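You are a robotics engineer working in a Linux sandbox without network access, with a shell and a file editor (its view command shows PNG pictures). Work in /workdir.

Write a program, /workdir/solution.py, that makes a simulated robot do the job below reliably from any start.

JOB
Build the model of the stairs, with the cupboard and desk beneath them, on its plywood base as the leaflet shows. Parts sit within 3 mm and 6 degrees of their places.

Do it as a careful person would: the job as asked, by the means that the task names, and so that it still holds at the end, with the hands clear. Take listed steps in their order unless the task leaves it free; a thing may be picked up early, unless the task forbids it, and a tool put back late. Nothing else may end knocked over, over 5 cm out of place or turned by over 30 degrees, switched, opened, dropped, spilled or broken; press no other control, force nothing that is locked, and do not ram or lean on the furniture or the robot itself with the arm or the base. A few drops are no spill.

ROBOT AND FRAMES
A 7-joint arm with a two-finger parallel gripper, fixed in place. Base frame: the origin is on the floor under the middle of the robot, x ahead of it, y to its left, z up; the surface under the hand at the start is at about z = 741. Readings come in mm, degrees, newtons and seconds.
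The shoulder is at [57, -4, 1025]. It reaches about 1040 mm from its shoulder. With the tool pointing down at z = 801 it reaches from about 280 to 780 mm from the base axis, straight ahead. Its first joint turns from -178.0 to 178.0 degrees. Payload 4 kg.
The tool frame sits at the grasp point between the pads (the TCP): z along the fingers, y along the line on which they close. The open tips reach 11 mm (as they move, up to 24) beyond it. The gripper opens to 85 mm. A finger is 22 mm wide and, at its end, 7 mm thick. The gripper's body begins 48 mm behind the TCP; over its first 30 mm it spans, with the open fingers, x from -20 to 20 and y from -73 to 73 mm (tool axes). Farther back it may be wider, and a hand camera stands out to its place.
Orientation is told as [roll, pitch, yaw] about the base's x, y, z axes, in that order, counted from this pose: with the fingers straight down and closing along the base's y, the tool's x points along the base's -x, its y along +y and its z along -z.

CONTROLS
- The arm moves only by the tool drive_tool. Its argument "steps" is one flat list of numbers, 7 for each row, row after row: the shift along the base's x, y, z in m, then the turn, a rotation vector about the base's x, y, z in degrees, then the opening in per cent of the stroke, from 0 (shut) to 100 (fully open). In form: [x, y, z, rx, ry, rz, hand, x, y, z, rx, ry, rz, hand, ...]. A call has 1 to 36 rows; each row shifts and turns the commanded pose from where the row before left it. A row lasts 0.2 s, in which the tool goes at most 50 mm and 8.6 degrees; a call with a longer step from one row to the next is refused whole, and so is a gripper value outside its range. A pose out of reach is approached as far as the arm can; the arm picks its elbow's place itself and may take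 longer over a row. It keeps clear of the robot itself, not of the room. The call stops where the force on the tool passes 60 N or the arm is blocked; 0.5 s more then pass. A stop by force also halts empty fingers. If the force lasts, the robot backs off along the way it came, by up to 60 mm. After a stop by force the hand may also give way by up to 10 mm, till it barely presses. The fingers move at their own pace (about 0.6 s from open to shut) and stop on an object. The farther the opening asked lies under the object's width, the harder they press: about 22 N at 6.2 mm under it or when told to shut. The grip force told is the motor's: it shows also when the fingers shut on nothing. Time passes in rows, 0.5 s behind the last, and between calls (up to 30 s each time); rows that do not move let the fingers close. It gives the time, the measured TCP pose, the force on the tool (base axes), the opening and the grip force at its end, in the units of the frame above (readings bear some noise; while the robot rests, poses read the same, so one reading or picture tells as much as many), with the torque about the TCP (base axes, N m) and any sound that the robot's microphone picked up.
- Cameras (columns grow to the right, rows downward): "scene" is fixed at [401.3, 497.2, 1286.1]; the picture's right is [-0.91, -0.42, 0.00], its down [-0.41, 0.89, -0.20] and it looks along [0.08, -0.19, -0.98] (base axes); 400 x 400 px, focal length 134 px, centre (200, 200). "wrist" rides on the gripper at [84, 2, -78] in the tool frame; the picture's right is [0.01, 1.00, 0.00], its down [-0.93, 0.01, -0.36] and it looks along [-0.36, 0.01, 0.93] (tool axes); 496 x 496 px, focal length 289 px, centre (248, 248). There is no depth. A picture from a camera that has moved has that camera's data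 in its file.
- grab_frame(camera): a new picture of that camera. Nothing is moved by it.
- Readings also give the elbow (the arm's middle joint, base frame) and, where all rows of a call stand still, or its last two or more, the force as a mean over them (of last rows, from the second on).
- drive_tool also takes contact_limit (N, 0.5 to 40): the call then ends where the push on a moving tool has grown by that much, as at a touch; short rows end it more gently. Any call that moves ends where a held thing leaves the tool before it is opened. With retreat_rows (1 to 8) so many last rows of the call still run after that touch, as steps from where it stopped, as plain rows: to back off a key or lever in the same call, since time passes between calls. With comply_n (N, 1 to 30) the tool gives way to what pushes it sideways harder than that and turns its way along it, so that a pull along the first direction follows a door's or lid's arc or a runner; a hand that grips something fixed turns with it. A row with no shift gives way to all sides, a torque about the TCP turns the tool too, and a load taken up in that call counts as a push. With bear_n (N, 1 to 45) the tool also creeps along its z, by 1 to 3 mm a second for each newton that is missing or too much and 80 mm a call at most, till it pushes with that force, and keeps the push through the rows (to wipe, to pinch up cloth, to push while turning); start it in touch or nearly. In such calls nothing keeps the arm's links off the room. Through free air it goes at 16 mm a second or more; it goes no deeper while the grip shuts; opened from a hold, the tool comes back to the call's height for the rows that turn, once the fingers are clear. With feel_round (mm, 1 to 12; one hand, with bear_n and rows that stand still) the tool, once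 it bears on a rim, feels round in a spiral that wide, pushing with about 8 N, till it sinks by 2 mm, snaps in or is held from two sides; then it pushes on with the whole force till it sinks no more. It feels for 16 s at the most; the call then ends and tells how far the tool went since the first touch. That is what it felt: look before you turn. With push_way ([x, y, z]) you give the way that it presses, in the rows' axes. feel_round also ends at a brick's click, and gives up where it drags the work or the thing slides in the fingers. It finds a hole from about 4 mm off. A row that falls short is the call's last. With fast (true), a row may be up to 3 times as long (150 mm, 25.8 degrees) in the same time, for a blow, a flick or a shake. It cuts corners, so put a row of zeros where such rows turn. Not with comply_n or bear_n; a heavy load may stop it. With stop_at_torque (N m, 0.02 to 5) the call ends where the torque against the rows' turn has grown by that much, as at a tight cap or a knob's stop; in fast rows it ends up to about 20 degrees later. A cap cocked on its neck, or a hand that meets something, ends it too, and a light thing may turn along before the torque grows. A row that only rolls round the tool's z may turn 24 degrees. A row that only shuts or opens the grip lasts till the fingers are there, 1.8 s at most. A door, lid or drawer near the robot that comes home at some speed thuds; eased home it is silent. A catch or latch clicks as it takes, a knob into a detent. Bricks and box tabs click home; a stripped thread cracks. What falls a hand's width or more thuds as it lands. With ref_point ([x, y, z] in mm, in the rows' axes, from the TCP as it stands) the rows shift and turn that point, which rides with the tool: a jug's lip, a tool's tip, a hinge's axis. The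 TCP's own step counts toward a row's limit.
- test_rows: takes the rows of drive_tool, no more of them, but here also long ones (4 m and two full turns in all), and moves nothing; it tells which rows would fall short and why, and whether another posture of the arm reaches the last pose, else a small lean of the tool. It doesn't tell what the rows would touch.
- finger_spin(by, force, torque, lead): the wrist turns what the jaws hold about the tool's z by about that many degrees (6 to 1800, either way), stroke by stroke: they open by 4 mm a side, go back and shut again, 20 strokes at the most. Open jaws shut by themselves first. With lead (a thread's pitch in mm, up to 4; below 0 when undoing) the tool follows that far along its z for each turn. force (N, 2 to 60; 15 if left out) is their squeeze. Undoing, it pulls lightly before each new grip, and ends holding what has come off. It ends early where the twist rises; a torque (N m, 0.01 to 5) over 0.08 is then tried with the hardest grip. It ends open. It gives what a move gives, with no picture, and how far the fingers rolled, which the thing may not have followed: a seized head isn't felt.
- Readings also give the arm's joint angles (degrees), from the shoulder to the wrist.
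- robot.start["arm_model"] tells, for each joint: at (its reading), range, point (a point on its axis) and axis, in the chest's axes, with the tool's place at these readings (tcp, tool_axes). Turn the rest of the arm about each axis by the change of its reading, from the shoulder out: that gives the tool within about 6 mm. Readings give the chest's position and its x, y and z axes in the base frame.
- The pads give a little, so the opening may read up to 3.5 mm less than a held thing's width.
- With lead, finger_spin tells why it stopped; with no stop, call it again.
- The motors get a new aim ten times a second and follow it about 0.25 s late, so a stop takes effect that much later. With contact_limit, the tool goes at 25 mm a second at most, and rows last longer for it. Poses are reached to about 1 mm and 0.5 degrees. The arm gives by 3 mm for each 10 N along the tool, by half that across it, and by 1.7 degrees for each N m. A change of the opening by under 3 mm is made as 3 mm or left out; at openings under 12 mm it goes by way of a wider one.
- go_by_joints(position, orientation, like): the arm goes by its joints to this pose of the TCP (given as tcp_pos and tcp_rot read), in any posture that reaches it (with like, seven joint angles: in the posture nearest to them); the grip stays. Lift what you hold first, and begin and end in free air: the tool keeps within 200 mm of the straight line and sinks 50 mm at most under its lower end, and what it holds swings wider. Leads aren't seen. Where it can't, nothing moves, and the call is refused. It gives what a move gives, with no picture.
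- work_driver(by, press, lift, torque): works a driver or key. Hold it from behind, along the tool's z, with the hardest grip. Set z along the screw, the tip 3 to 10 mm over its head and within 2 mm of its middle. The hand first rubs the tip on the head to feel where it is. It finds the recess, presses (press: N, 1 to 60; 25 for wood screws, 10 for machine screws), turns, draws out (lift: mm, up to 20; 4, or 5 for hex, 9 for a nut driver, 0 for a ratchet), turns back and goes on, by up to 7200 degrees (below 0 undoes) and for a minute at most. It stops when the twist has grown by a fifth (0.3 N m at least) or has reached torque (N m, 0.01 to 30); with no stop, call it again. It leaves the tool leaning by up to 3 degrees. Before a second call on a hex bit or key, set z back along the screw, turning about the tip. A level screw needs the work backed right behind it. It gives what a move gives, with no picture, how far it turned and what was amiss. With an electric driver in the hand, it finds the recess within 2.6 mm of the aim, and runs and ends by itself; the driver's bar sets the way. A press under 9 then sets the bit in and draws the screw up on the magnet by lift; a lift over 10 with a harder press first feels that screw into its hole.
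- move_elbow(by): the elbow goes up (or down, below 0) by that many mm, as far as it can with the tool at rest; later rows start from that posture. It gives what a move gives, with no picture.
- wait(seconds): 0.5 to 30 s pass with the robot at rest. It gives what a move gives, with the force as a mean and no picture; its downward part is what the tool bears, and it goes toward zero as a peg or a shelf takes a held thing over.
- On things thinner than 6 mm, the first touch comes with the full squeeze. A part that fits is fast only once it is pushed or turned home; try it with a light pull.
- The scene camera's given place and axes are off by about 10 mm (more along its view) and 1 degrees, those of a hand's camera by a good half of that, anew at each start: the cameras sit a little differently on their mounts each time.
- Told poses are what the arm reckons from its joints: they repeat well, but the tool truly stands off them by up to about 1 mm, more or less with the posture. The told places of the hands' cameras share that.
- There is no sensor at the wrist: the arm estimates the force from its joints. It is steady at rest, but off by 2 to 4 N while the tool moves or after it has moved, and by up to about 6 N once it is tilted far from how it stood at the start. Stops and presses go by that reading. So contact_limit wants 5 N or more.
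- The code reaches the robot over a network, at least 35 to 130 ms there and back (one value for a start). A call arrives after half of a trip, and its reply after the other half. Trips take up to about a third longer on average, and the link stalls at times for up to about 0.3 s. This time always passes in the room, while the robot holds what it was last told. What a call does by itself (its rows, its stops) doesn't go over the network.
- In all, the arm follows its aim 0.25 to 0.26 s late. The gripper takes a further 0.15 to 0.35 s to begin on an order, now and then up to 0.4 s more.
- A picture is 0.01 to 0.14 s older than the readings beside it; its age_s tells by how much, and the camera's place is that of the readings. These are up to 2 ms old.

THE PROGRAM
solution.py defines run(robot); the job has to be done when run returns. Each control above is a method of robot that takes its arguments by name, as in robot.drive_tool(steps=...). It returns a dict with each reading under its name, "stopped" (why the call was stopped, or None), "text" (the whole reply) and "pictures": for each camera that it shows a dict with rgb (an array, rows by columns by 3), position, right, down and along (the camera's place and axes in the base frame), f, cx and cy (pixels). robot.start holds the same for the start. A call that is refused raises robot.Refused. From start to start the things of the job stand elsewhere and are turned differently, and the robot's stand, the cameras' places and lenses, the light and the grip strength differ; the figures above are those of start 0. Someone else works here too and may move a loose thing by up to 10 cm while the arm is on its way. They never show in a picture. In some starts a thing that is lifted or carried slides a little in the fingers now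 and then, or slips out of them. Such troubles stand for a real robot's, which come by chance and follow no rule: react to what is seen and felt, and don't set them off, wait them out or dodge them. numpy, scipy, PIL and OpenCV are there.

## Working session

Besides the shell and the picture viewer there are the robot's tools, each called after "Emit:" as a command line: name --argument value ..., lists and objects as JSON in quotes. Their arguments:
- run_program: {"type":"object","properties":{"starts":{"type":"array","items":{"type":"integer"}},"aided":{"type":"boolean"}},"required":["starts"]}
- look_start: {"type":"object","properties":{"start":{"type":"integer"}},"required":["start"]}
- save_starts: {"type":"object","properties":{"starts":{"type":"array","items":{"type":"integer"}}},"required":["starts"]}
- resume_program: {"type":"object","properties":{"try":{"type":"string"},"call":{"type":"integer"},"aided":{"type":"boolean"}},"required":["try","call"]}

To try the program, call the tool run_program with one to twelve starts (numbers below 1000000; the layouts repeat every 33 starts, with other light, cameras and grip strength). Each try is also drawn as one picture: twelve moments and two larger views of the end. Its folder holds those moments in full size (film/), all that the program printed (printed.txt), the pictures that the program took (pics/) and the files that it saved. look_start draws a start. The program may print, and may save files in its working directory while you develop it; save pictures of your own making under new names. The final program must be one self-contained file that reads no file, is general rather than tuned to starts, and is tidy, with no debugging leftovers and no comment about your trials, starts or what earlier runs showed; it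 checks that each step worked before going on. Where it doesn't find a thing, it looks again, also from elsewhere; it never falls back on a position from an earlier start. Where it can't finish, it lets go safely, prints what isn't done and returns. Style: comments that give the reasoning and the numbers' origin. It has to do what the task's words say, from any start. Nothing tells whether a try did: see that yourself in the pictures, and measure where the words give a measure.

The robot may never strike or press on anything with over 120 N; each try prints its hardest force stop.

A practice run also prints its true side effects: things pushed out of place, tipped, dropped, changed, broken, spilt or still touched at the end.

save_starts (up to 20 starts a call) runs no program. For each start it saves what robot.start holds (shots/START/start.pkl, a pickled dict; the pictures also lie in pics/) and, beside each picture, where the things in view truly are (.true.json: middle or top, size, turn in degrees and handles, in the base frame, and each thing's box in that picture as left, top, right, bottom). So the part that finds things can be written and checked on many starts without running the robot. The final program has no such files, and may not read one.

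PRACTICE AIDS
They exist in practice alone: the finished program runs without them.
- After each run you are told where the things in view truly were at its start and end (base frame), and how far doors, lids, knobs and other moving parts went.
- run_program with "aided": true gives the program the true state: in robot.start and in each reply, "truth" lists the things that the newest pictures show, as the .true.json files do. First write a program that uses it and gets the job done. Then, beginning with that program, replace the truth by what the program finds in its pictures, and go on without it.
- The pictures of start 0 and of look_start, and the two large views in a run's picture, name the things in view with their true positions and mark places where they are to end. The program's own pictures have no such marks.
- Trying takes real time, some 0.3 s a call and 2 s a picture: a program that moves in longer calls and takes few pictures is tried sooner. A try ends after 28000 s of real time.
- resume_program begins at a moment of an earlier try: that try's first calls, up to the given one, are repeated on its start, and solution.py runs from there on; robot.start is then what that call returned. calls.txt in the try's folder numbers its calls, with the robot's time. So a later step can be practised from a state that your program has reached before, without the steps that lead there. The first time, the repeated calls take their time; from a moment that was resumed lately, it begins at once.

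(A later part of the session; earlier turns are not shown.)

```bash
cd /workdir && cat src/05_dev.py src/10_geometry.py src/20_models.py
```

```text
NOTES = []
def note(*a):
    s = " ".join(f"{x:.2f}" if isinstance(x, (float, np.floating)) else str(x) for x in a)
    NOTES.append(s)
    if ECHO[0]: print(s)
ECHO = [False]
import warnings; warnings.simplefilter("ignore")
def ps(T): return "(" + " ".join(f"{x:.1f}" for x in T[:3,3]) + " | " + " ".join(f"{x:.1f}" for x in Rotation.from_matrix(T[:3,:3]).as_euler('xyz',degrees=True)) + ")"
MARKS = []
def mark(view, shape, T):
    MARKS.append((getattr(view, "id", -1), next(k for k, v in globals().items() if v is shape), T))
def against(view, part, T):
    c = apply(T, part.shape.centre)
    near = [t for t in getattr(view, "truth", None) or [] if t["name"].split()[-1] in part.kind.name or part.kind.name in t["name"]]
    if not near: return ""
    t = min(near, key=lambda t: norm(t["centre"] - c))
    return f"TRUE {np.round(t['centre'] - c, 1)} foot {t['foot_top_z'][0] - apply(T, part.shape.corners)[:, 2].min():.1f} tilt {t.get('tilt')}"
def checkpoint(*a): pass
import collections
import contextlib
import functools
import heapq
import itertools

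import cv2
import numpy as np
from scipy.optimize import linprog
from scipy.spatial import ConvexHull
from scipy.spatial.transform import Rotation

# ----------------------------------------------------------------------------
# Rigid geometry. A pose is a 4 x 4 matrix; lengths are in mm, angles in degrees.
# ----------------------------------------------------------------------------

EX, EY, EZ = np.eye(3)


def pose(position=(0, 0, 0), axes=np.eye(3)):
    T = np.eye(4)
    T[:3, :3], T[:3, 3] = axes, position
    return T


def shift(x=0.0, y=0.0, z=0.0):
    return pose((x, y, z))


def turn(vector, about=(0, 0, 0)):
    """The turn by a rotation vector about a point."""
    R = cv2.Rodrigues(np.radians(vector))[0]
    return pose(about - R @ about, R)


def inv(T):
    return pose(-T[:3, :3].T @ T[:3, 3], T[:3, :3].T)


def apply(T, points):
    return np.asarray(points) @ T[:3, :3].T + T[:3, 3]


def norm(v):
    return np.sqrt(np.square(v).sum(-1))


def unit(v):
    return v / np.maximum(norm(v), 1e-9)[..., None]


def wrap(angle):
    return (angle + 180) % 360 - 180


def bearing(v):
    return np.degrees(np.arctan2(v[1], v[0]))


def angle_between(a, b):
    return np.degrees(np.arccos(np.clip(unit(a) @ unit(b), -1, 1)))


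def turn_between(A, B):
    """The rotation vector, in the outer frame, that takes A's axes to B's."""
    return Rotation.from_matrix(B[:3, :3] @ A[:3, :3].T).as_rotvec(degrees=True)


def turn_onto(a, b):
    """The least rotation vector that takes the direction a to b."""
    return unit(np.cross(a, b)) * angle_between(a, b)


def along_line(a, b, spacing):
    """Evenly spread points between a and b, the ends left out."""
    n = max(1, int(round(norm(b - a) / spacing)))
    return a + np.outer((np.arange(n) + 0.5) / n, b - a)


class Solid:
    """A convex body, kept as its corners, face planes and edges."""

    def __init__(self, corners):
        self.corners = np.array(corners, float)
        hull = ConvexHull(self.corners)
        planes, face = np.unique(hull.equations.round(5) + 0.0, axis=0, return_inverse=True)
        self.normals, self.offsets = planes[:, :3], planes[:, 3]
        self.triangles = list(zip(self.corners[hull.simplices], hull.equations[:, :3]))
        self.edges = []
        for i, neighbours in enumerate(hull.neighbors):
            for k, j in enumerate(neighbours):
                if face[i] < face[j]:
                    a, b = self.corners[np.delete(hull.simplices[i], k)]
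                    self.edges.append((a, b, self.normals[face[i]], self.normals[face[j]]))

    def distance(self, points):
        """Signed distance; it errs on the small side beyond edges and corners."""
        return (self.normals @ points.T + self.offsets[:, None]).max(0)

    def hides(self, points, eye):
        """Which of the lines from the points to the eye pass through the body."""
        start = self.normals @ points.T + self.offsets[:, None]
        rate = (self.normals @ eye + self.offsets)[:, None] - start
        cross = -start / np.where(abs(rate) < 1e-9, -1e-9, rate)
        enter = np.where(rate < 1e-9, cross, 0).max(0)
        leave = np.where(rate >= 1e-9, cross, 1).min(0)
        return np.maximum(enter, 0) < np.minimum(leave, 1)

    def skin(self, spacing):
        """Points spread over the faces, with their normals."""
        points, normals = [], []
        for (a, b, c), normal in self.triangles:
            n = int(round(norm(np.cross(b - a, c - a)) / 2 / spacing ** 2))
            uv = (0.3 + np.outer(np.arange(n), (0.7549, 0.5698))) % 1   # an even (R2) sequence
            uv = np.where(uv.sum(1, keepdims=True) > 1, 1 - uv, uv)
            points.append(a + uv @ [b - a, c - a])
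            normals.append(np.tile(normal, (n, 1)))
        return np.vstack(points), np.vstack(normals)

    def cloud(self, spacing):
        """Points on the corners, edges and faces, for clearance tests."""
        lines = [along_line(a, b, spacing) for a, b, _, _ in self.edges if norm(b - a) > spacing]
        return np.vstack([self.corners, self.skin(spacing)[0]] + lines)


def box(xs, ys, zs):
    """A box; a single number stands for a size centred on zero."""
    return Solid(list(itertools.product(*[(-s / 2, s / 2) if np.isscalar(s) else s for s in (xs, ys, zs)])))


def circle(x, y, z, radius, n=12):
    a = np.arange(n) * 2 * np.pi / n
    return np.c_[x + radius * np.cos(a), y + radius * np.sin(a), np.full(n, z)]


def rectangle(x, y, z, length, width):
    return np.array([(x + i * length / 2, y + j * width / 2, z) for i, j in ((-1, -1), (1, -1), (1, 1), (-1, 1))])


def rod(x, y, zs, radius):
    return Solid(np.vstack([circle(x, y, z, radius, 8) for z in zs]))


def edge_shows(look, n1, n2):
    """Whether the edge between faces with these normals can be seen from the direction `look`."""
    a, b = (look * n1).sum(-1), (look * n2).sum(-1)
    blunt = abs((n1 * n2).sum(-1) - 0.8) < 0.199       # such an edge shows only as a silhouette
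    return (np.maximum(a, b) > 0.05) & ~(blunt & (np.minimum(a, b) > 0.05))


COLOURS = ("wood", "brown", "white", "slate")


class Shape:
    """What a thing looks like and the room that it takes.

    colour  one of the COLOURS; the faces whose normals are listed as `slate` have that colour instead
    solids  convex pieces whose outer edges show in pictures
    marks   (closed outline, face normal): rims of holes and slots
    turned  (x, y, [(z, radius), ...]): round pieces, which show their silhouette
    spacing of the points on an edge; `most` limits their number, so that long edges do not outweigh details
    """

    def __init__(self, colour, solids=(), marks=(), turned=(), slate=(), spacing=3.0, most=100):
        self.turned = turned
        rods = [rod(x, y, (z0, z1), (r0 + r1) / 2) for x, y, profile in turned
                for (z0, r0), (z1, r1) in zip(profile, profile[1:]) if z1 - z0 > 1]
        self.opaque, self.solids = list(solids) or rods, list(solids) + rods
        self.flat_sided = bool(solids)
        self.cloud = np.vstack([s.cloud(max(8, spacing)) for s in self.solids])
        self.corners = self.cloud[ConvexHull(self.cloud).vertices]
        self.low, self.high = self.corners.min(0), self.corners.max(0)
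        self.centre, self.radius = (self.low + self.high) / 2, norm(self.high - self.low) / 2
        self.spacing = max(spacing, 2 * self.radius / most)
        self.long_axis = np.linalg.eigh(np.cov(self.cloud.T))[1][:, -1]

        # One row per edge point: place, tangent and the normals of the two faces that meet there.
        rows = [np.zeros((0, 4, 3))]
        for solid in solids:
            for a, b, n1, n2 in solid.edges:
                p = along_line(a, b, max(spacing, norm(b - a) / most))
                # Where another piece covers one of the faces, there is no edge to see.
                for n, m in ((n1, n2), (n2, n1)):
                    p = p[self.distance(p + 0.1 * n - 0.3 * unit(m - (m @ n) * n)) > 0]
                rows.append(np.stack(np.broadcast_arrays(p, unit(b - a), n1, n2), 1))
        for outline, n in marks:
            for a, b in zip(outline, np.roll(outline, -1, 0)):
                rows.append(np.stack(np.broadcast_arrays(along_line(a, b, spacing), unit(b - a), n, n), 1))
        out = circle(0, 0, 0, 1, 24)
        for x, y, profile in turned:
            slopes = unit(np.diff(profile, axis=0))
            for (z, r), (dz0, dr0), (dz1, dr1) in zip(profile[1:], slopes, slopes[1:]):
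                if dr0 * dz1 > dr1 * dz0:       # a rim, not a groove
                    rim = (x, y, z) + r * out, np.cross(EZ, out), dz0 * out - dr0 * EZ, dz1 * out - dr1 * EZ
                    rows.append(np.stack(rim, 1)[::1 if r > 4 else 2])
        self.edges = np.vstack(rows)

        points, normals = map(np.vstack, zip(*[s.skin(2 * spacing if solids else spacing) for s in self.opaque]))
        outside = self.distance(points + 0.1 * normals) > 0
        self.skin, self.skin_normals = points[outside], normals[outside]
        self.balance = self.skin.mean(0)       # the centre of mass, near enough
        self.skin_colours = np.full(len(self.skin), COLOURS.index(colour))
        for normal in slate:
            self.skin_colours[self.skin @ normal > (self.corners @ normal).max() - 0.1] = COLOURS.index("slate")

    def wire(self):
        """Like edges, but a round piece counts as a prism."""
        return self.edges if self.flat_sided else np.vstack([
            np.stack(np.broadcast_arrays(along_line(a, b, 4), EZ, n1, n2), 1)
            for solid in self.solids for a, b, n1, n2 in solid.edges if a[2] != b[2]])

    def lines(self):
        """The ends of the straight edges, with pieces that lie in line joined."""
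        if not self.flat_sided:
            return [np.array([(self.high[0], 0, z) for z in (0, self.high[2])])]
        pieces = collections.defaultdict(list)
        for p, t, _, _ in self.edges:
            t = t * np.sign(t @ (1, 0.1, 0.01))
            pieces[tuple(np.round(np.r_[10 * t, np.cross(p, t)] + 0.01))].append((p @ t, *p))
        return [np.array([min(points), max(points)])[:, 1:] for points in pieces.values()]

    def distance(self, points):
        return np.min([s.distance(points) for s in self.solids], 0)

    def laid(self, R):
        """The pose, turned as R, with the middle over the origin and the lowest point at z = 0."""
        return pose(-apply(R, self.centre) * (1, 1, 0) - apply(R, self.corners)[:, 2].min() * EZ) @ R

    def hides(self, points, eye):
        return np.any([s.hides(points, eye) for s in self.opaque], 0)

    def outline(self, eye):
        """The edge points that an eye in the shape's frame can see, and their tangents."""
        p, t, n1, n2 = self.edges.transpose(1, 0, 2)
        seen = edge_shows(unit(eye - p), n1, n2)
        points, tangents = [p[seen]], [t[seen]]
        for x, y, profile in self.turned:
            foot = np.array([x, y, 0.0])
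            e = eye - foot
            towards = unit(e * (1, 1, 0))
            for (z0, r0), (z1, r1) in zip(profile, profile[1:]):
                # The eye's rays graze a cone where its normal is square to them.
                cosine = (r0 + (r1 - r0) / max(z1 - z0, 1e-6) * (e[2] - z0)) / max(norm(e[:2]), 1e-6)
                if z1 > z0 and abs(cosine) < 0.9:
                    for side in (-1, 1):
                        out = cosine * towards + side * np.sqrt(1 - cosine ** 2) * np.cross(EZ, towards)
                        a, b = foot + r0 * out + z0 * EZ, foot + r1 * out + z1 * EZ
                        points.append(along_line(a, b, 2.0))
                        tangents.append(np.tile(unit(b - a), (len(points[-1]), 1)))
        points, tangents = np.vstack(points), np.vstack(tangents)
        look = unit(eye - points)
        if self.flat_sided:
            hidden = self.hides(points + 0.5 * look, eye)
        else:
            ray = points[:, None] + look[:, None] * np.arange(1.0, 100, 1.5)[:, None]
            z, r = np.transpose(self.turned[0][2])
            hidden = (norm(ray[..., :2]) < np.interp(ray[..., 2], z, r, 0, 0) - 0.1).any(1)
        return points[~hidden], tangents[~hidden]


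# ----------------------------------------------------------------------------
# The kit. Sizes are measured from the parts. The model frame has its origin in
# the middle of the base's top, x up the stairs, y to the wall string and z up.
# A part's own frame has the axes that it will have in the finished model.
# ----------------------------------------------------------------------------

BASE_THICK, SLOT_DEPTH, TREAD_THICK, TENON = 18.0, 8.0, 6.0, 17.0
RUN, RISE, FIRST_RISE = 40.0, 26.0, 28.0
STRING_Y, CUPBOARD_X, LEG_X = 40.0, -14.0, 88.5
STEP_X = -102.0 + RUN * np.arange(6)          # pins and holes of the strings
STEP_Z = FIRST_RISE + RISE * np.arange(6)     # over a string's foot
PITCH = np.degrees(np.arctan2(RISE, RUN))
RAIL_AXES = turn(-PITCH * EY)                 # x along the handrail


def pin(x, y, z, height, radius):
    return x, y, [(z, radius), (z + height - 2, radius), (z + height, radius / 2)]


def holes(places, z_top, z_bottom, radius):
    return [(circle(x, y, z, radius), n) for x, y in places
            for z, n in ((z_top, EZ), (z_bottom, -EZ)) if z is not None]


def plate(outline, thickness=12.0):
    """An upright board with a convex outline in x and z."""
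    return Solid([(x, y, z) for x, z in outline for y in (-thickness / 2, thickness / 2)])


def open_string_boards():
    def soffit(x):
        return 8 + (x + 80) * RISE / RUN
    boards = [box((-120, -80), 12, (0, FIRST_RISE)), box((106, 120), 12, (0, STEP_Z[5]))]
    for k in range(1, 6):
        a, b = -120 + RUN * k, min(-80 + RUN * k, 106)
        boards.append(plate([(a, soffit(a)), (b, soffit(b)), (b, STEP_Z[k]), (a, STEP_Z[k])]))
    return boards


def rail_pieces():
    """A 12 x 10 bar with rounded corners, and a block at each end."""
    section = [(i * y, j * z / np.cos(np.radians(PITCH))) for y, z in ((5.95, 3.7), (4.65, 5))
               for i in (-1, 1) for j in (-1, 1)]
    bar = Solid([(x, y, z + x * RISE / RUN) for x in (-92.15, 92.15) for y, z in section])
    return [bar] + [box((92.15 * s, 107.85 * s), 15.7, (58.15 * s, 71.85 * s)) for s in (-1, 1)]


BASE = Shape("wood", [box(296, 128, (-BASE_THICK, 0))],
             [(rectangle(x, y, 0, length + 0.6, width + 0.6), EZ) for x, y, length, width in
              ((0, STRING_Y, 240, 12), (-100, -STRING_Y, 40, 12), (113, -STRING_Y, 14, 12), (LEG_X, 0, 12, 50))],
             [pin(CUPBOARD_X + x, 6, 0, 9.5, 2.5) for x in (-11, 11)], spacing=4.0)
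CUPBOARD = Shape("wood", [box(44, 50, (0, 56)), box((22, 38), 50, (30, 40))],
                 [(rectangle(0, 0, 56, 40.9, 46.9), EZ)], [pin(32, 0, 40, 6, 2)], slate=[EZ])
LEG = Shape("wood", [box(12, 50, (0, 48))], turned=[pin(0, 0, 48, 6, 2)], spacing=2.5)
WELL = Shape("wood", [box(89.5, 50, (0, 4))] + [box(89.5, (21.6 * s, 25 * s), (4, 14)) for s in (-1, 1)]
             + [box((41.35 * s, 44.75 * s), 43.2, (4, 14)) for s in (-1, 1)],
             holes(((-35.25, 0), (35.25, 0)), 4, 0, 2.4))
LID = Shape("wood", [box(89.4, (-27.8, 25), (0, 2.5)), box(82, 42, (-3, 0)),      # top, plug and splayed lip
                     Solid([(x, y, z) for x in (-44.7, 44.7)
                            for y, z in ((-27.8, 2.5), (-25.7, 0), (-28.1, -13.4), (-30.6, -13))])])
WALL_STRING = Shape("wood", [box((x - 18, x + 22), 12, (0, z)) for x, z in zip(STEP_X, STEP_Z)],
                    turned=[pin(x, 0, z, 6, 2.5) for x, z in zip(STEP_X, STEP_Z)], slate=[EY, -EY], spacing=4.0)
OPEN_STRING = Shape("white", open_string_boards(),
                    [(circle(x, 0, z, 2.8), EZ) for x, z in zip(STEP_X, STEP_Z)], spacing=4.0)
TREAD = Shape("wood", [box(43, 100, (0, TREAD_THICK))], holes(((0, -STRING_Y), (0, STRING_Y)), TREAD_THICK, 0, 2.9))
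TENON_PROFILE = [(0, 0), (0, 1.3), (2, 2.5), (TENON, 2.5)]
BALUSTER = Shape("white", turned=[(0, 0, TENON_PROFILE + [
    (TENON, 5), (31, 5), (34.5, 3.8), (40.3, 5), (90, 4.2), (95, 2.6), (95, 0)])])
NEWEL = Shape("brown", turned=[(0, 0, TENON_PROFILE + [
    (TENON, 6.9), (38, 6.9), (42, 4.4), (49, 6.3), (73, 4.7), (77, 6.9), (97, 6.9),
    (97, 2.5), (105, 2.5), (107, 1.3), (107, 0)])])
RAIL = Shape("brown", rail_pieces(), holes([(-100, 0)], -58, -72, 2.9) + holes([(100, 0)], 72, 58, 2.9),
             spacing=2.0, most=30)
LEAFLET = Shape("white", [Solid([(x, y, z) for x in (-210, 210)
                                 for y, z in ((0, 5.4), (150, 265.2), (151, 264.6), (1, 4.8))])], spacing=10.0)


def fitting(x, y, length, width, height):
    return box((x - length / 2, x + length / 2), (y - width / 2, y + width / 2), (-BASE_THICK, height - BASE_THICK))


# The racks are fixed to the bench like the base, so they are given in the model frame.
MAT_X, MAT_Y = (-550, 530), (-250, 430)
POST_RACK = Shape("white", [fitting(303.5, -180, 242, 32, 22)])
RACKS = [POST_RACK] + [Shape("white", bars, spacing=10.0) for bars in (
    [fitting(x, -6, 10, 208, 10) for x in (210, 260, 342, 392)] + [fitting(301, 93, 192, 10, 5)],
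    [fitting(-243, y, 87, 18, 18) for y in (-120, 93.5)] + [fitting(-242, -13, 15, 196, 6)],
    [fitting(x, -165, 12, 50, 12) for x in (-70, 70)] + [fitting(0, -144, 128, 10, 5)],
    [fitting(x, -177.5, 10, 30, 15) for x in (-375, -325)] + [fitting(-350, -167, 40, 10, 5)])]
# The wall, and room for whatever stands on the bench beyond the mat's ends.
SURROUNDINGS = [Shape("white", [solid], spacing=100.0) for solid in (
    fitting(0, MAT_Y[1] + 100, 1600, 200, 900),
    fitting(MAT_X[0] - 170, 90, 300, 680, 80), fitting(MAT_X[1] + 170, 90, 300, 680, 80))]


FINGER_WIDTH = 22.0


def tip_reach(opening):
    """How far the fingertips stand beyond the TCP: they swing on 57.5 mm links."""
    return np.sqrt(57.5 ** 2 - (opening / 2 - 5.7) ** 2) - 32.6


def finger_solids(opening):
    """Pad, backing and links of both fingers, in the tool frame."""
    y, tip = opening / 2, tip_reach(opening)
    knuckle = 64 + 0.11 * opening
    outlines = [(FINGER_WIDTH, [(y, tip), (y + 7.5, tip), (y + 7.5, tip - 38), (y, tip - 38)]),
                (FINGER_WIDTH, [(y + 7, tip - 12), (y + 14, tip - 38), (y + 7, tip - 38)]),
                (42, [(y + 2, tip - 39), (y + 15, tip - 38), (y + 32, tip - 44), (knuckle, tip - 80),
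                      (knuckle, tip - 96), (40, -95), (10, -95), (y + 1, tip - 48)])]
    return [Solid([(x, side * v, z) for v, z in outline for x in (-width / 2, width / 2)])
            for width, outline in outlines for side in (-1, 1)]


# Palm, wrist, camera, its bracket, the arm's own camera housing and the cable box, in the tool frame,
# as the fixed camera shows them. The link behind the wrist is flattened and does not turn with the tool.
HAND_BODY = np.vstack([solid.cloud(11) for solid in (
    box(42, 80, (-90, -60)), Solid(np.vstack([circle(0, 0, z, 39) for z in (-225, -84)])),
    box((72, 106), 40, (-114, -74)), box((36, 85), 20, (-120, -104)),
    box((35, 75), 94, (-165, -135)), box((-59, -36), 44, (-128, -82)))])
WRIST_LINK = np.vstack([circle(0, 0, z, 39, 18) * (1, 1 + min(-z - 225, 60) / 200, 1) for z in range(-240, -350, -15)])


@functools.lru_cache(maxsize=None)
def finger_cloud(opening):
    return np.vstack([solid.cloud(6 if k < 4 else 12) for k, solid in enumerate(finger_solids(opening))])
```

```bash
cd /workdir && cat src/25_plan.py src/30_vision.py
```

```text
# ----------------------------------------------------------------------------
# How each kind of part lies, is held and goes in.
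# ----------------------------------------------------------------------------

# pose is the tool's, in the part's frame. A rough grip only serves to set a part on another face.
Grip = collections.namedtuple("Grip", "cost pose width rough")
# Near the bench the hand can lean 55 degrees with its camera up and 38 with it down: a quarter turn in all.
WIDE_LEANS = (0, 20, 36, 45, 54)


def grips(point, across, width, depths, cost=0.0, approach=-EZ, leans=(0, 15, 30, 45), cants=(0,), rough=False):
    """Ways to pinch a part at a point. Both tips pass the point by one of the depths, the first being the best.

    The hand may lean either way along the pads, or be canted a little across them.
    """
    axes, found = pose(point, np.column_stack([np.cross(across, approach), across, approach])), []
    leans, cants = (np.union1d(angles, np.negative(angles)) for angles in (leans, cants))
    for (k, depth), lean, cant, half in itertools.product(enumerate(depths), leans, cants, (0, 180)):
        depth += abs(np.sin(np.radians([cant, lean]))) @ (width / 2, -FINGER_WIDTH / 2)
        tool = axes @ shift(z=depth) @ turn(cant * EX) @ turn(lean * EY) @ turn(half * EZ) @ shift(z=-tip_reach(width))
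        found.append(Grip(cost + abs(lean) / 20 + abs(cant) / 6 + 1.5 * k, tool, width, rough))
    return found


def rough_grips(point, across, width, depth, *approaches, cost=1.0, leans=WIDE_LEANS):
    return [grip for way in approaches for grip in grips(point, across, width, [depth], cost, way, leans, rough=True)]


def post_grips(z, width, *elsewhere):
    """Near the top, from above or from the side. A fallen post may have to be taken elsewhere: (z, width)."""
    return grips((0, 0, z), EY, width, [12]) + grips((0, 0, z), EY, width, [9, width / 2], 1, EX, WIDE_LEANS) + [
        grip for z, width in elsewhere for grip in rough_grips((0, 0, z), EY, width, 4, EX, cost=3, leans=(0, 25, 50))]


def string_grips(point, *elsewhere):
    """Over the centre of mass, or by the tall end once the treads are on.

    A fallen string is stood up by its top step, and shifted by (point, across, width).
    """
    return grips(point, EY, 12, [12]) + rough_grips((120, 0, 115), EY, 12, 4, -EX, cost=8, leans=(30, 45)) + [
        grip for z in (145, 153) for grip in rough_grips((100, 0, z), EX, 40, 6, EY, -EY, cost=(z - 141) / 4)] + [
        grip for hold in elsewhere for grip in rough_grips(*hold, 5, EY, -EY, cost=4, leans=(0, 20, 40))]


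class Kind:
    """
    rests   how it usually lies on the bench, up to a turn about the vertical
    faces   how it can lie on a flat top after a fall; the first is the proper way
    drops   (turn, height) from which it may be let go, to fall onto the first face
    entry   how far over its place it first meets its pins or slots
    push    the force (N) that it bears there without turning in the weakest grip
    camera  the sides (model bearings) from which the hand's camera sees it go in well
    clear   the share of its outline that pictures show as clear edges when it is where it is thought to be
    twins   the turns that leave it the same
    decoy   a turn that leaves it looking nearly the same from afar
    """

    def __init__(self, name, shape, rests, faces, holds, entry, push, camera, clear, twins=(), drops=(), decoy=None):
        self.name, self.shape, self.entry, self.push, self.camera = name, shape, entry, push, camera
        self.rests, self.faces, self.twins = rests, [shape.laid(turn(face)) for face in faces], [np.eye(4), *twins]
        self.clear, self.decoy, self.layings = clear, decoy, [(face, face) for face in self.faces]
        self.layings[1:1] = [(shift(z=height) @ shape.laid(turn(tilt)), self.faces[0]) for tilt, height in drops]
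        self.grips = [grip for grip in sorted(holds, key=lambda grip: grip.cost)
                      if shape.distance(apply(grip.pose, finger_cloud(grip.width + 10))).min() > 0.5]

    def nearest_twin(self, T, other):
        """Of the poses that look the same as T, the one that is turned least from another."""
        return min((T @ twin for twin in self.twins), key=lambda U: norm(turn_between(other, U)))

    def up(self, T):
        """At pose T, the upward normal of the face that the part most nearly lies on."""
        return max((T[:3, :3] @ twin[:3, :3] @ face[2, :3] for twin in self.twins for face in self.faces),
                   key=lambda normal: normal[2])


HALF_TURN, ANY_TURN = [turn(180 * EZ)], [turn(a * EZ) for a in range(15, 360, 15)]
UPRIGHT = np.zeros(3)
LID_LIES = -12.0 * EX              # on a flat top the lid lies on its lip and its plug

CUPBOARDS = Kind(
    "cupboard", CUPBOARD, [shift()], [UPRIGHT, 90 * EX, -90 * EX, -90 * EY, 62 * EY, 180 * EX],
    [grip for d in (0, -12, 12) for grip in
     grips((d, 0, 56), EY, 50, [24, 17, 11], abs(d) / 6) + grips((0, d, 56), EX, 44, [8.5], 3 + abs(d) / 6)]
    + rough_grips((0, 0, 28), EY, 50, 12, EX, -EX, EZ) + rough_grips((8, 0, 35), EX, 60, 12, EY, -EY),
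    entry=9.5, push=10, camera=(0, 180), clear=0.73)
LEGS = Kind(
    "desk leg", LEG, [shift()], [UPRIGHT, 90 * EY, 90 * EX],
    grips((0, 0, 48), EX, 12, [23]) + grips((0, 0, 48), EY, 50, [23], 2)
    + rough_grips((0, 0, 26), EY, 50, 6, EX) + rough_grips((0, 0, 26), EX, 12, 8, EY),
    entry=SLOT_DEPTH, push=10, camera=(90, 180), clear=0.6, twins=HALF_TURN)
WELLS = Kind(
    "desk well", WELL, [shift()], [UPRIGHT, 180 * EX, -90 * EY, 90 * EX],
    grips((0, 0, 14), EY, 50, [13, 10, 7]) + grips((43, 0, 14), EX, 3.4, [8, 5], 4)
    + rough_grips((15, 0, 7), EY, 50, 6.5, EZ, -EZ) + rough_grips((38, 19, 7), EZ, 14, 17, -EY),
    entry=6, push=6, camera=(0, 180), clear=0.83, twins=HALF_TURN)
LIDS = Kind(
    "desk lid", LID, [shift(z=6) @ turn(LID_LIES)] + [shift(z=16) @ turn(tilt * EX) for tilt in (-5, 0, 5)],
    [LID_LIES, 180 * EX, 90 * EY, -90 * EY],
    # Fingers that end on the splayed lip slide up it. So they pass its edge, or else pinch the top alone.
    [grip for x in (0, -25, 25) for grip in
     grips((x, -2.5, -6.7), turn(LID_LIES)[1, :3], 57.5, [4], abs(x) / 15, -turn(LID_LIES)[2, :3])
     + grips((x, -1.5, 0), EY, 53.6, [0.7], 4 + abs(x) / 15)]
    + rough_grips((0, -2.8, 0), EY, 55.6, 3, EZ),
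    entry=13.5, push=6, camera=(0, 180), clear=0.73, drops=[(LID_LIES, 7)], decoy=turn(180 * EZ, -1.4 * EY))
STRINGS = WALL_STRINGS, OPEN_STRINGS = tuple(Kind(
    name, shape, [shift(z=2)], [UPRIGHT, 90 * EX, -90 * EX], holds, entry=SLOT_DEPTH, push=6, camera=(180,), clear=clear)
    for name, shape, holds, clear in (
        ("wall string", WALL_STRING, string_grips((32, 0, 95), ((-50, 0, 27), EZ, 54)), 0.62),
        ("open string", OPEN_STRING, string_grips((24, 0, 93), ((113, 0, 60), EX, 14), ((113, 0, 20), EX, 14),
                                                  ((-94, 0, 14), EZ, 28)), 0.85)))
TREADS = Kind(       # on the ladder, on the mat, or with one edge fallen off the ladder's end
    "tread", TREAD, [shift(z=10) @ turn(90 * EZ), shift(), shift(z=7) @ turn(11 * EY), shift(z=8.5) @ turn(23 * EY)],
    [UPRIGHT, 90 * EY],
    [grip for y in (0, -17, 17, -36, 36) for grip in grips((0, y, 0), EX, 43, [5, 0.4, -1.2], abs(y) / 25, cants=(0, 6))]
    + rough_grips((-21.5, 0, 3), EZ, 6, 14, EX),
    entry=6, push=6, camera=(90,), clear=0.85, twins=[turn(180 * axis, TREAD.centre) for axis in (EZ, EY, EX)],
    drops=[(UPRIGHT, 7), (45 * EY, 0)])
BALUSTERS, NEWELS = (Kind(
    name, shape, [shift(z=5)], [90 * EY], holds, entry=TENON, push=8, camera=(90, 180), clear=clear, twins=ANY_TURN)
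    for name, shape, holds, clear in (
        ("baluster", BALUSTER, post_grips(80, 9, (24, 10), (50, 10), (92, 8.6), (5, 5)), 0.72),
        ("newel post", NEWEL, post_grips(87, 14, (28, 14), (55, 12.6), (5, 5)), 0.6)))
RAILS = Kind(
    "handrail", RAIL, [shift(z=18) @ turn(roll * EX) @ inv(RAIL_AXES) for roll in (-90, 90)],
    [PITCH * EY, 90 * EX, -90 * EX],
    [grip for s in (0, 26, 36) for grip in grips(s * RAIL_AXES[:3, 0], EY, 12, [11, 8, 5], s / 40, leans=(0, 15, 30))]
    + [grip for s in (0, -30, 30) for side in (-EY, EY)
       for grip in grips(s * RAIL_AXES[:3, 0], RAIL_AXES[:3, 2], 10, [7], abs(s) / 40, side, (0, 15, 30), rough=True)],
    entry=10, push=6, camera=(180,), clear=0.7, twins=[turn(180 * EY)], decoy=turn(180 * RAIL_AXES[:3, 0]))


class Part:
    """One part of the kit: its place in the model frame, the parts it rests on, and its pose once found."""

    def __init__(self, kind, place, *mates):
        self.kind, self.shape, self.place, self.mates = kind, kind.shape, shift(*place), mates
        self.release = np.eye(4)      # where the fingers let go of it, seen from its place
        self.pose, self.fitted = None, False


def leaflet_steps():
    """The parts in the leaflet's order."""
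    step_z = STEP_Z - SLOT_DEPTH
    post_z = step_z + TREAD_THICK - TENON
    cupboard, leg = Part(CUPBOARDS, (CUPBOARD_X, 0, 0)), Part(LEGS, (LEG_X, 0, -SLOT_DEPTH))
    well = Part(WELLS, (LEG_X - 35.25, 0, 40), cupboard, leg)
    lid = Part(LIDS, (LEG_X - 35.25, 0, 54), well)
    strings = [Part(WALL_STRINGS, (0, STRING_Y, -SLOT_DEPTH)), Part(OPEN_STRINGS, (0, -STRING_Y, -SLOT_DEPTH))]
    treads = [Part(TREADS, (x, 0, z), *strings) for x, z in zip(STEP_X, step_z)]
    # Behind the second tread the cupboard leaves 4.5 mm for a 7.5 mm finger. That tread is set on its
    # pin with its back edge raised over the cupboard's top, and sinks the last 8 mm by itself.
    treads[1].release = shift(z=5.3) @ turn(-10.5 * EY)
    balusters, newels = ([Part(kind, (STEP_X[k], -STRING_Y, post_z[k]), treads[k]) for k in steps]
                         for kind, steps in ((BALUSTERS, (1, 2, 3, 4)), (NEWELS, (0, 5))))
    rail = Part(RAILS, (STEP_X.mean(), -STRING_Y, post_z.mean() + 97 + 7), *newels)
    return [cupboard, leg, well, lid, *strings, *treads, *balusters, *newels, rail]


# ----------------------------------------------------------------------------
# Measuring: a shape's edges are laid on the edges in the pictures.
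# ----------------------------------------------------------------------------

def sample(image, uv, mode=cv2.INTER_LINEAR):
    """The image's values at any array of pixels; 0 outside it."""
    flat = uv.reshape(1, -1, 2).astype(np.float32)
    values = [cv2.remap(image, flat[:, k:k + 30000], None, mode)[0] for k in range(0, flat.shape[1], 30000)]
    return np.concatenate(values).reshape(uv.shape[:-1] + image.shape[2:])


def ramp(x, zero, one):
    return np.clip((x - zero) / (one - zero), 0, 1)


def in_sight(points, eye, blockers):
    """Which points no (shape, pose) blocker hides from the eye."""
    seen, middle = np.ones(len(points), bool), points.mean(0)
    spread, sight = norm(points - middle).max(), middle - eye
    for shape, T in blockers:
        centre = apply(T, shape.centre) - eye
        if norm(centre - np.clip(centre @ sight / (sight @ sight), 0, 1) * sight) < shape.radius + spread:
            seen &= ~shape.hides(apply(inv(T), points + 1.5 * unit(eye - points)), apply(inv(T), eye))
    return seen


class View:
    """One picture. `mount` corrects the camera's told pose and is shared by the hand's views."""

    def __init__(self, picture, mount=np.eye(4), tool=None, opening=None):
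        self.rgb, self.f = np.ascontiguousarray(picture["rgb"], np.uint8), float(picture["f"])
        self.middle = np.array([picture["cx"], picture["cy"]]) - 0.5    # pixel centres are whole numbers
        u, _, vt = np.linalg.svd(np.column_stack([picture[k] for k in ("right", "down", "along")]))
        self.told, self.mount = pose(picture["position"], u @ vt), mount
        self.tool, self.opening = tool, opening

    @property
    def camera(self):
        return self.told @ self.mount

    @property
    def eye(self):
        return self.camera[:3, 3]

    def pixels(self, local):
        return self.middle + self.f * local[..., :2] / np.maximum(local[..., 2:], 1.0)

    def project(self, points):
        return self.pixels(apply(inv(self.camera), points))

    def gradient(self):
        smooth = cv2.GaussianBlur(self.rgb.astype(np.float32), (0, 0), 0.6)
        return [cv2.Scharr(smooth, cv2.CV_32F, dx, 1 - dx, scale=1 / 32) for dx in (1, 0)]

    def free(self):
        """1 where the picture shows the room, 0 on the fingers and at the border."""
        mask = np.zeros(self.rgb.shape[:2], np.uint8)
        mask[4:-4, 4:-4] = 1
        if self.tool is not None:
            for solid in finger_solids(self.opening):
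                hull = cv2.convexHull(self.project(apply(self.tool, solid.corners)).round().astype(np.int32))
                cv2.fillConvexPoly(mask, hull, 0)
        return cv2.erode(mask, np.ones((5, 5), np.uint8))

    def colours(self):
        """How well each pixel fits each of the kit's COLOURS, 0 to 255.

        Light and cast vary, so colours are taken as log ratios against the green mat's in the same picture.
        """
        r, g, b = np.log(cv2.GaussianBlur(self.rgb.astype(np.float32), (0, 0), 0.8) + 4).transpose(2, 0, 1)
        tone = np.stack([r - g, b - g, g], -1)
        pixels = cv2.blur(tone, (5, 5))[::3, ::3][(self.free[::3, ::3] > 0) & (g[::3, ::3] > np.log(35))]
        green = pixels[:, 0] + 0.3 * pixels[:, 1]
        mat = np.median(pixels[green <= np.percentile(green, 8)], 0)
        for _ in range(3):
            off = norm(pixels[:, :2] - mat[:2])
            mat = np.median(pixels[off <= max(0.05, off.min())], 0)
        red, blue, light = (tone - mat).transpose(2, 0, 1)
        warm = red - 0.25 * blue
        clipped = ramp(r, np.log(246), np.log(257))       # there the red is stronger than it reads
        wood = ramp(warm + 0.1 * clipped, 0.15, 0.3) * ramp(light, -1.2, -0.7)
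        brown = ramp(red, 0.2, 0.38) * ramp(light, 0.55, 0.25)
        white = ramp(light, -0.15, 0.2) * ramp(warm, 0.42, 0.28) * ramp(red, 0.05, 0.13)
        slate = ramp(blue + 0.3 * red, 0.03, 0.11) * ramp(blue, -0.02, 0.03) * ramp(light, 1.1, 0.8)
        return (255 * np.stack([wood, brown, white, slate], -1)).astype(np.uint8)

    def unblot(self):
        vars(self).pop("free", None)

    def blot_out(self, shape, T):
        local = apply(inv(self.camera) @ T, shape.cloud)
        uv = self.pixels(local[local[:, 2] > 20])
        if len(uv):
            cv2.fillConvexPoly(self.free, cv2.convexHull(uv.round().astype(np.int32)), 0)

    def blot_edges(self, things):
        """Leave out the edges that belong to (shape, pose) things, so that no other shape is laid on them."""
        lines = []
        for shape, T in things:
            points, tangents = self.outline(shape, T, things)
            lines += list(self.project(apply(T, points[:, None] + tangents[:, None] * shape.spacing * [[-0.6], [0.6]])))
        cv2.polylines(self.free, [line.round().astype(np.int32) for line in lines], False, 0, 2)

    def shows(self, points, blockers=()):
        """Which points lie in the picture, hidden neither by the fingers nor by (shape, pose) blockers."""
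        if not len(points):
            return np.zeros(0, bool)
        inside = sample(self.free, self.project(points)[None], cv2.INTER_NEAREST)[0] > 0
        return inside & in_sight(points, self.eye, blockers)

    def outline(self, shape, T, blockers):
        points, tangents = shape.outline(apply(inv(T), self.eye))
        seen = self.shows(apply(T, points), blockers)
        return points[seen], tangents[seen]

    def edges_near(self, local, tangents, reach):
        """For edge points in the camera's frame: the picture's best edge within `reach` pixels across each.

        Gives the normals in the picture, the offsets along them, how clear each edge is (0 to 1)
        and the share of its length that foreshortening leaves.
        """
        uv = self.pixels(local)
        along = self.pixels(local + tangents) - uv
        length = np.minimum(norm(along) * local[:, 2] / self.f, 1)
        normal = unit(along)[:, ::-1] * (1, -1)
        offsets = np.arange(-reach - 0.5, reach + 0.6, 0.5)
        gx, gy = (sample(g, uv[:, None] + offsets[:, None] * normal[:, None], cv2.INTER_CUBIC) for g in self.gradient)
        nx, ny = normal.T[:, :, None, None]
        across, aslant = norm(gx * nx + gy * ny), norm(gy * nx - gx * ny)
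        # Grain gives slopes of about 3 grey levels a pixel; a clear edge is steeper and runs the right way.
        clear = across ** 2 / (across ** 2 + 4 * aslant ** 2 + 6.0 ** 2)
        before, peak, after = across[:, :-2], across[:, 1:-1], across[:, 2:]
        clear = clear[:, 1:-1] * ((peak >= before) & (peak > after))
        best = np.arange(len(uv)), (clear * peak ** 0.3 * np.exp(-(offsets[1:-1] / reach) ** 2)).argmax(1)
        vertex = 0.25 * (after - before)[best] / np.maximum((2 * peak - before - after)[best], 1e-6)
        return normal, offsets[1:-1][best[1]] + np.clip(vertex, -0.25, 0.25), clear[best], length


class Group:
    """Several (shape, pose) members that are fitted as one."""

    def __init__(self, members):
        self.members = members

    def outline(self, eye):
        seen = [(T, *shape.outline(apply(inv(T), eye))) for shape, T in self.members]
        return np.vstack([apply(T, p) for T, p, _ in seen]), np.vstack([t @ T[:3, :3].T for T, _, t in seen])


def twist(x):
    return shift(*x[:3]) @ turn(x[3:6])


def twist_rows(points, pull):
    """How much a twist (mm, degrees) moves points along the given directions."""
    return np.hstack([pull, np.radians(np.cross(points, pull))])


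Fit = collections.namedtuple("Fit", "pose support count spread mount")


def fit(shape, start, views, freedom, frame=None, blockers=(), reaches=(6, 4, 2.5, 1.5, 1.5), mount_freedom=1e-4):
    """Move a shape from `start` till its edges lie on the pictures' (robust Gauss-Newton).

    freedom holds the standard deviations of the shifts along, and turns about, the axes of `frame`.
    The arm's told pose is off by some tenths of a millimetre, differently in each posture, so every
    view but the last may shift by that much: the result holds for the newest view's posture.
    support is the share of the outline that was found again, count the number of points behind it.
    """
    frame = pose(apply(start, shape.centre)) if frame is None else frame
    sigma = np.r_[freedom, np.broadcast_to(mount_freedom, 6), np.full(3 * len(views) - 3, 0.3), [1e-4] * 3]
    x, prior = np.zeros(len(sigma)), np.diag(sigma ** -2.0)
    outlines = None
    for round_, reach in enumerate(reaches):
        T = frame @ twist(x[:6]) @ inv(frame) @ start
        if round_ in (0, 2):
            outlines = [view.outline(shape, T, blockers) for view in views]
        rows = []
        for k, (view, (points, tangents)) in enumerate(zip(views, outlines)):
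            if len(points):
                own = slice(12 + 3 * k, 15 + 3 * k)
                camera = view.camera @ twist(x[6:12]) @ shift(*x[own])
                M, F = inv(camera) @ T, inv(frame) @ camera
                local = apply(M, points)
                normal, offset, clear, length = view.edges_near(local, tangents @ M[:3, :3].T, reach)
                depth = np.maximum(local[:, 2:], 1.0)
                pull = np.c_[normal, -(normal * local[:, :2]).sum(1, keepdims=True) / depth] * view.f / depth
                J = np.zeros((len(local), len(x)))
                J[:, :6] = twist_rows(apply(F, local) - x[:3], pull @ F[:3, :3].T)
                J[:, 6:12], J[:, own] = -twist_rows(local, pull), -pull
                rows.append((J, offset, clear, length))
        if not rows:
            return Fit(start, 0.0, 0, np.asarray(freedom, float), np.eye(4))
        J, offset, clear, length = (np.concatenate(column) for column in zip(*rows))
        step = np.zeros(len(x))
        for scale in (reach, reach / 2, reach / 3):
            # Neighbouring points share their errors, so each counts as good to one pixel only.
            weight = clear * length / (1 + ((offset - J @ step) / scale) ** 2)
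            H = J.T @ (J * weight[:, None]) + prior
            step = np.linalg.solve(H, J.T @ (weight * offset) - prior @ x)
        x += step
    found = clear * np.exp(-0.5 * ((offset - J @ step) / 0.8) ** 2)
    return Fit(frame @ twist(x[:6]) @ inv(frame) @ start, found @ length / max(length.sum(), 1.0), length.sum(),
               np.sqrt(np.diag(np.linalg.inv(H))[:6]), twist(x[6:12]))
```

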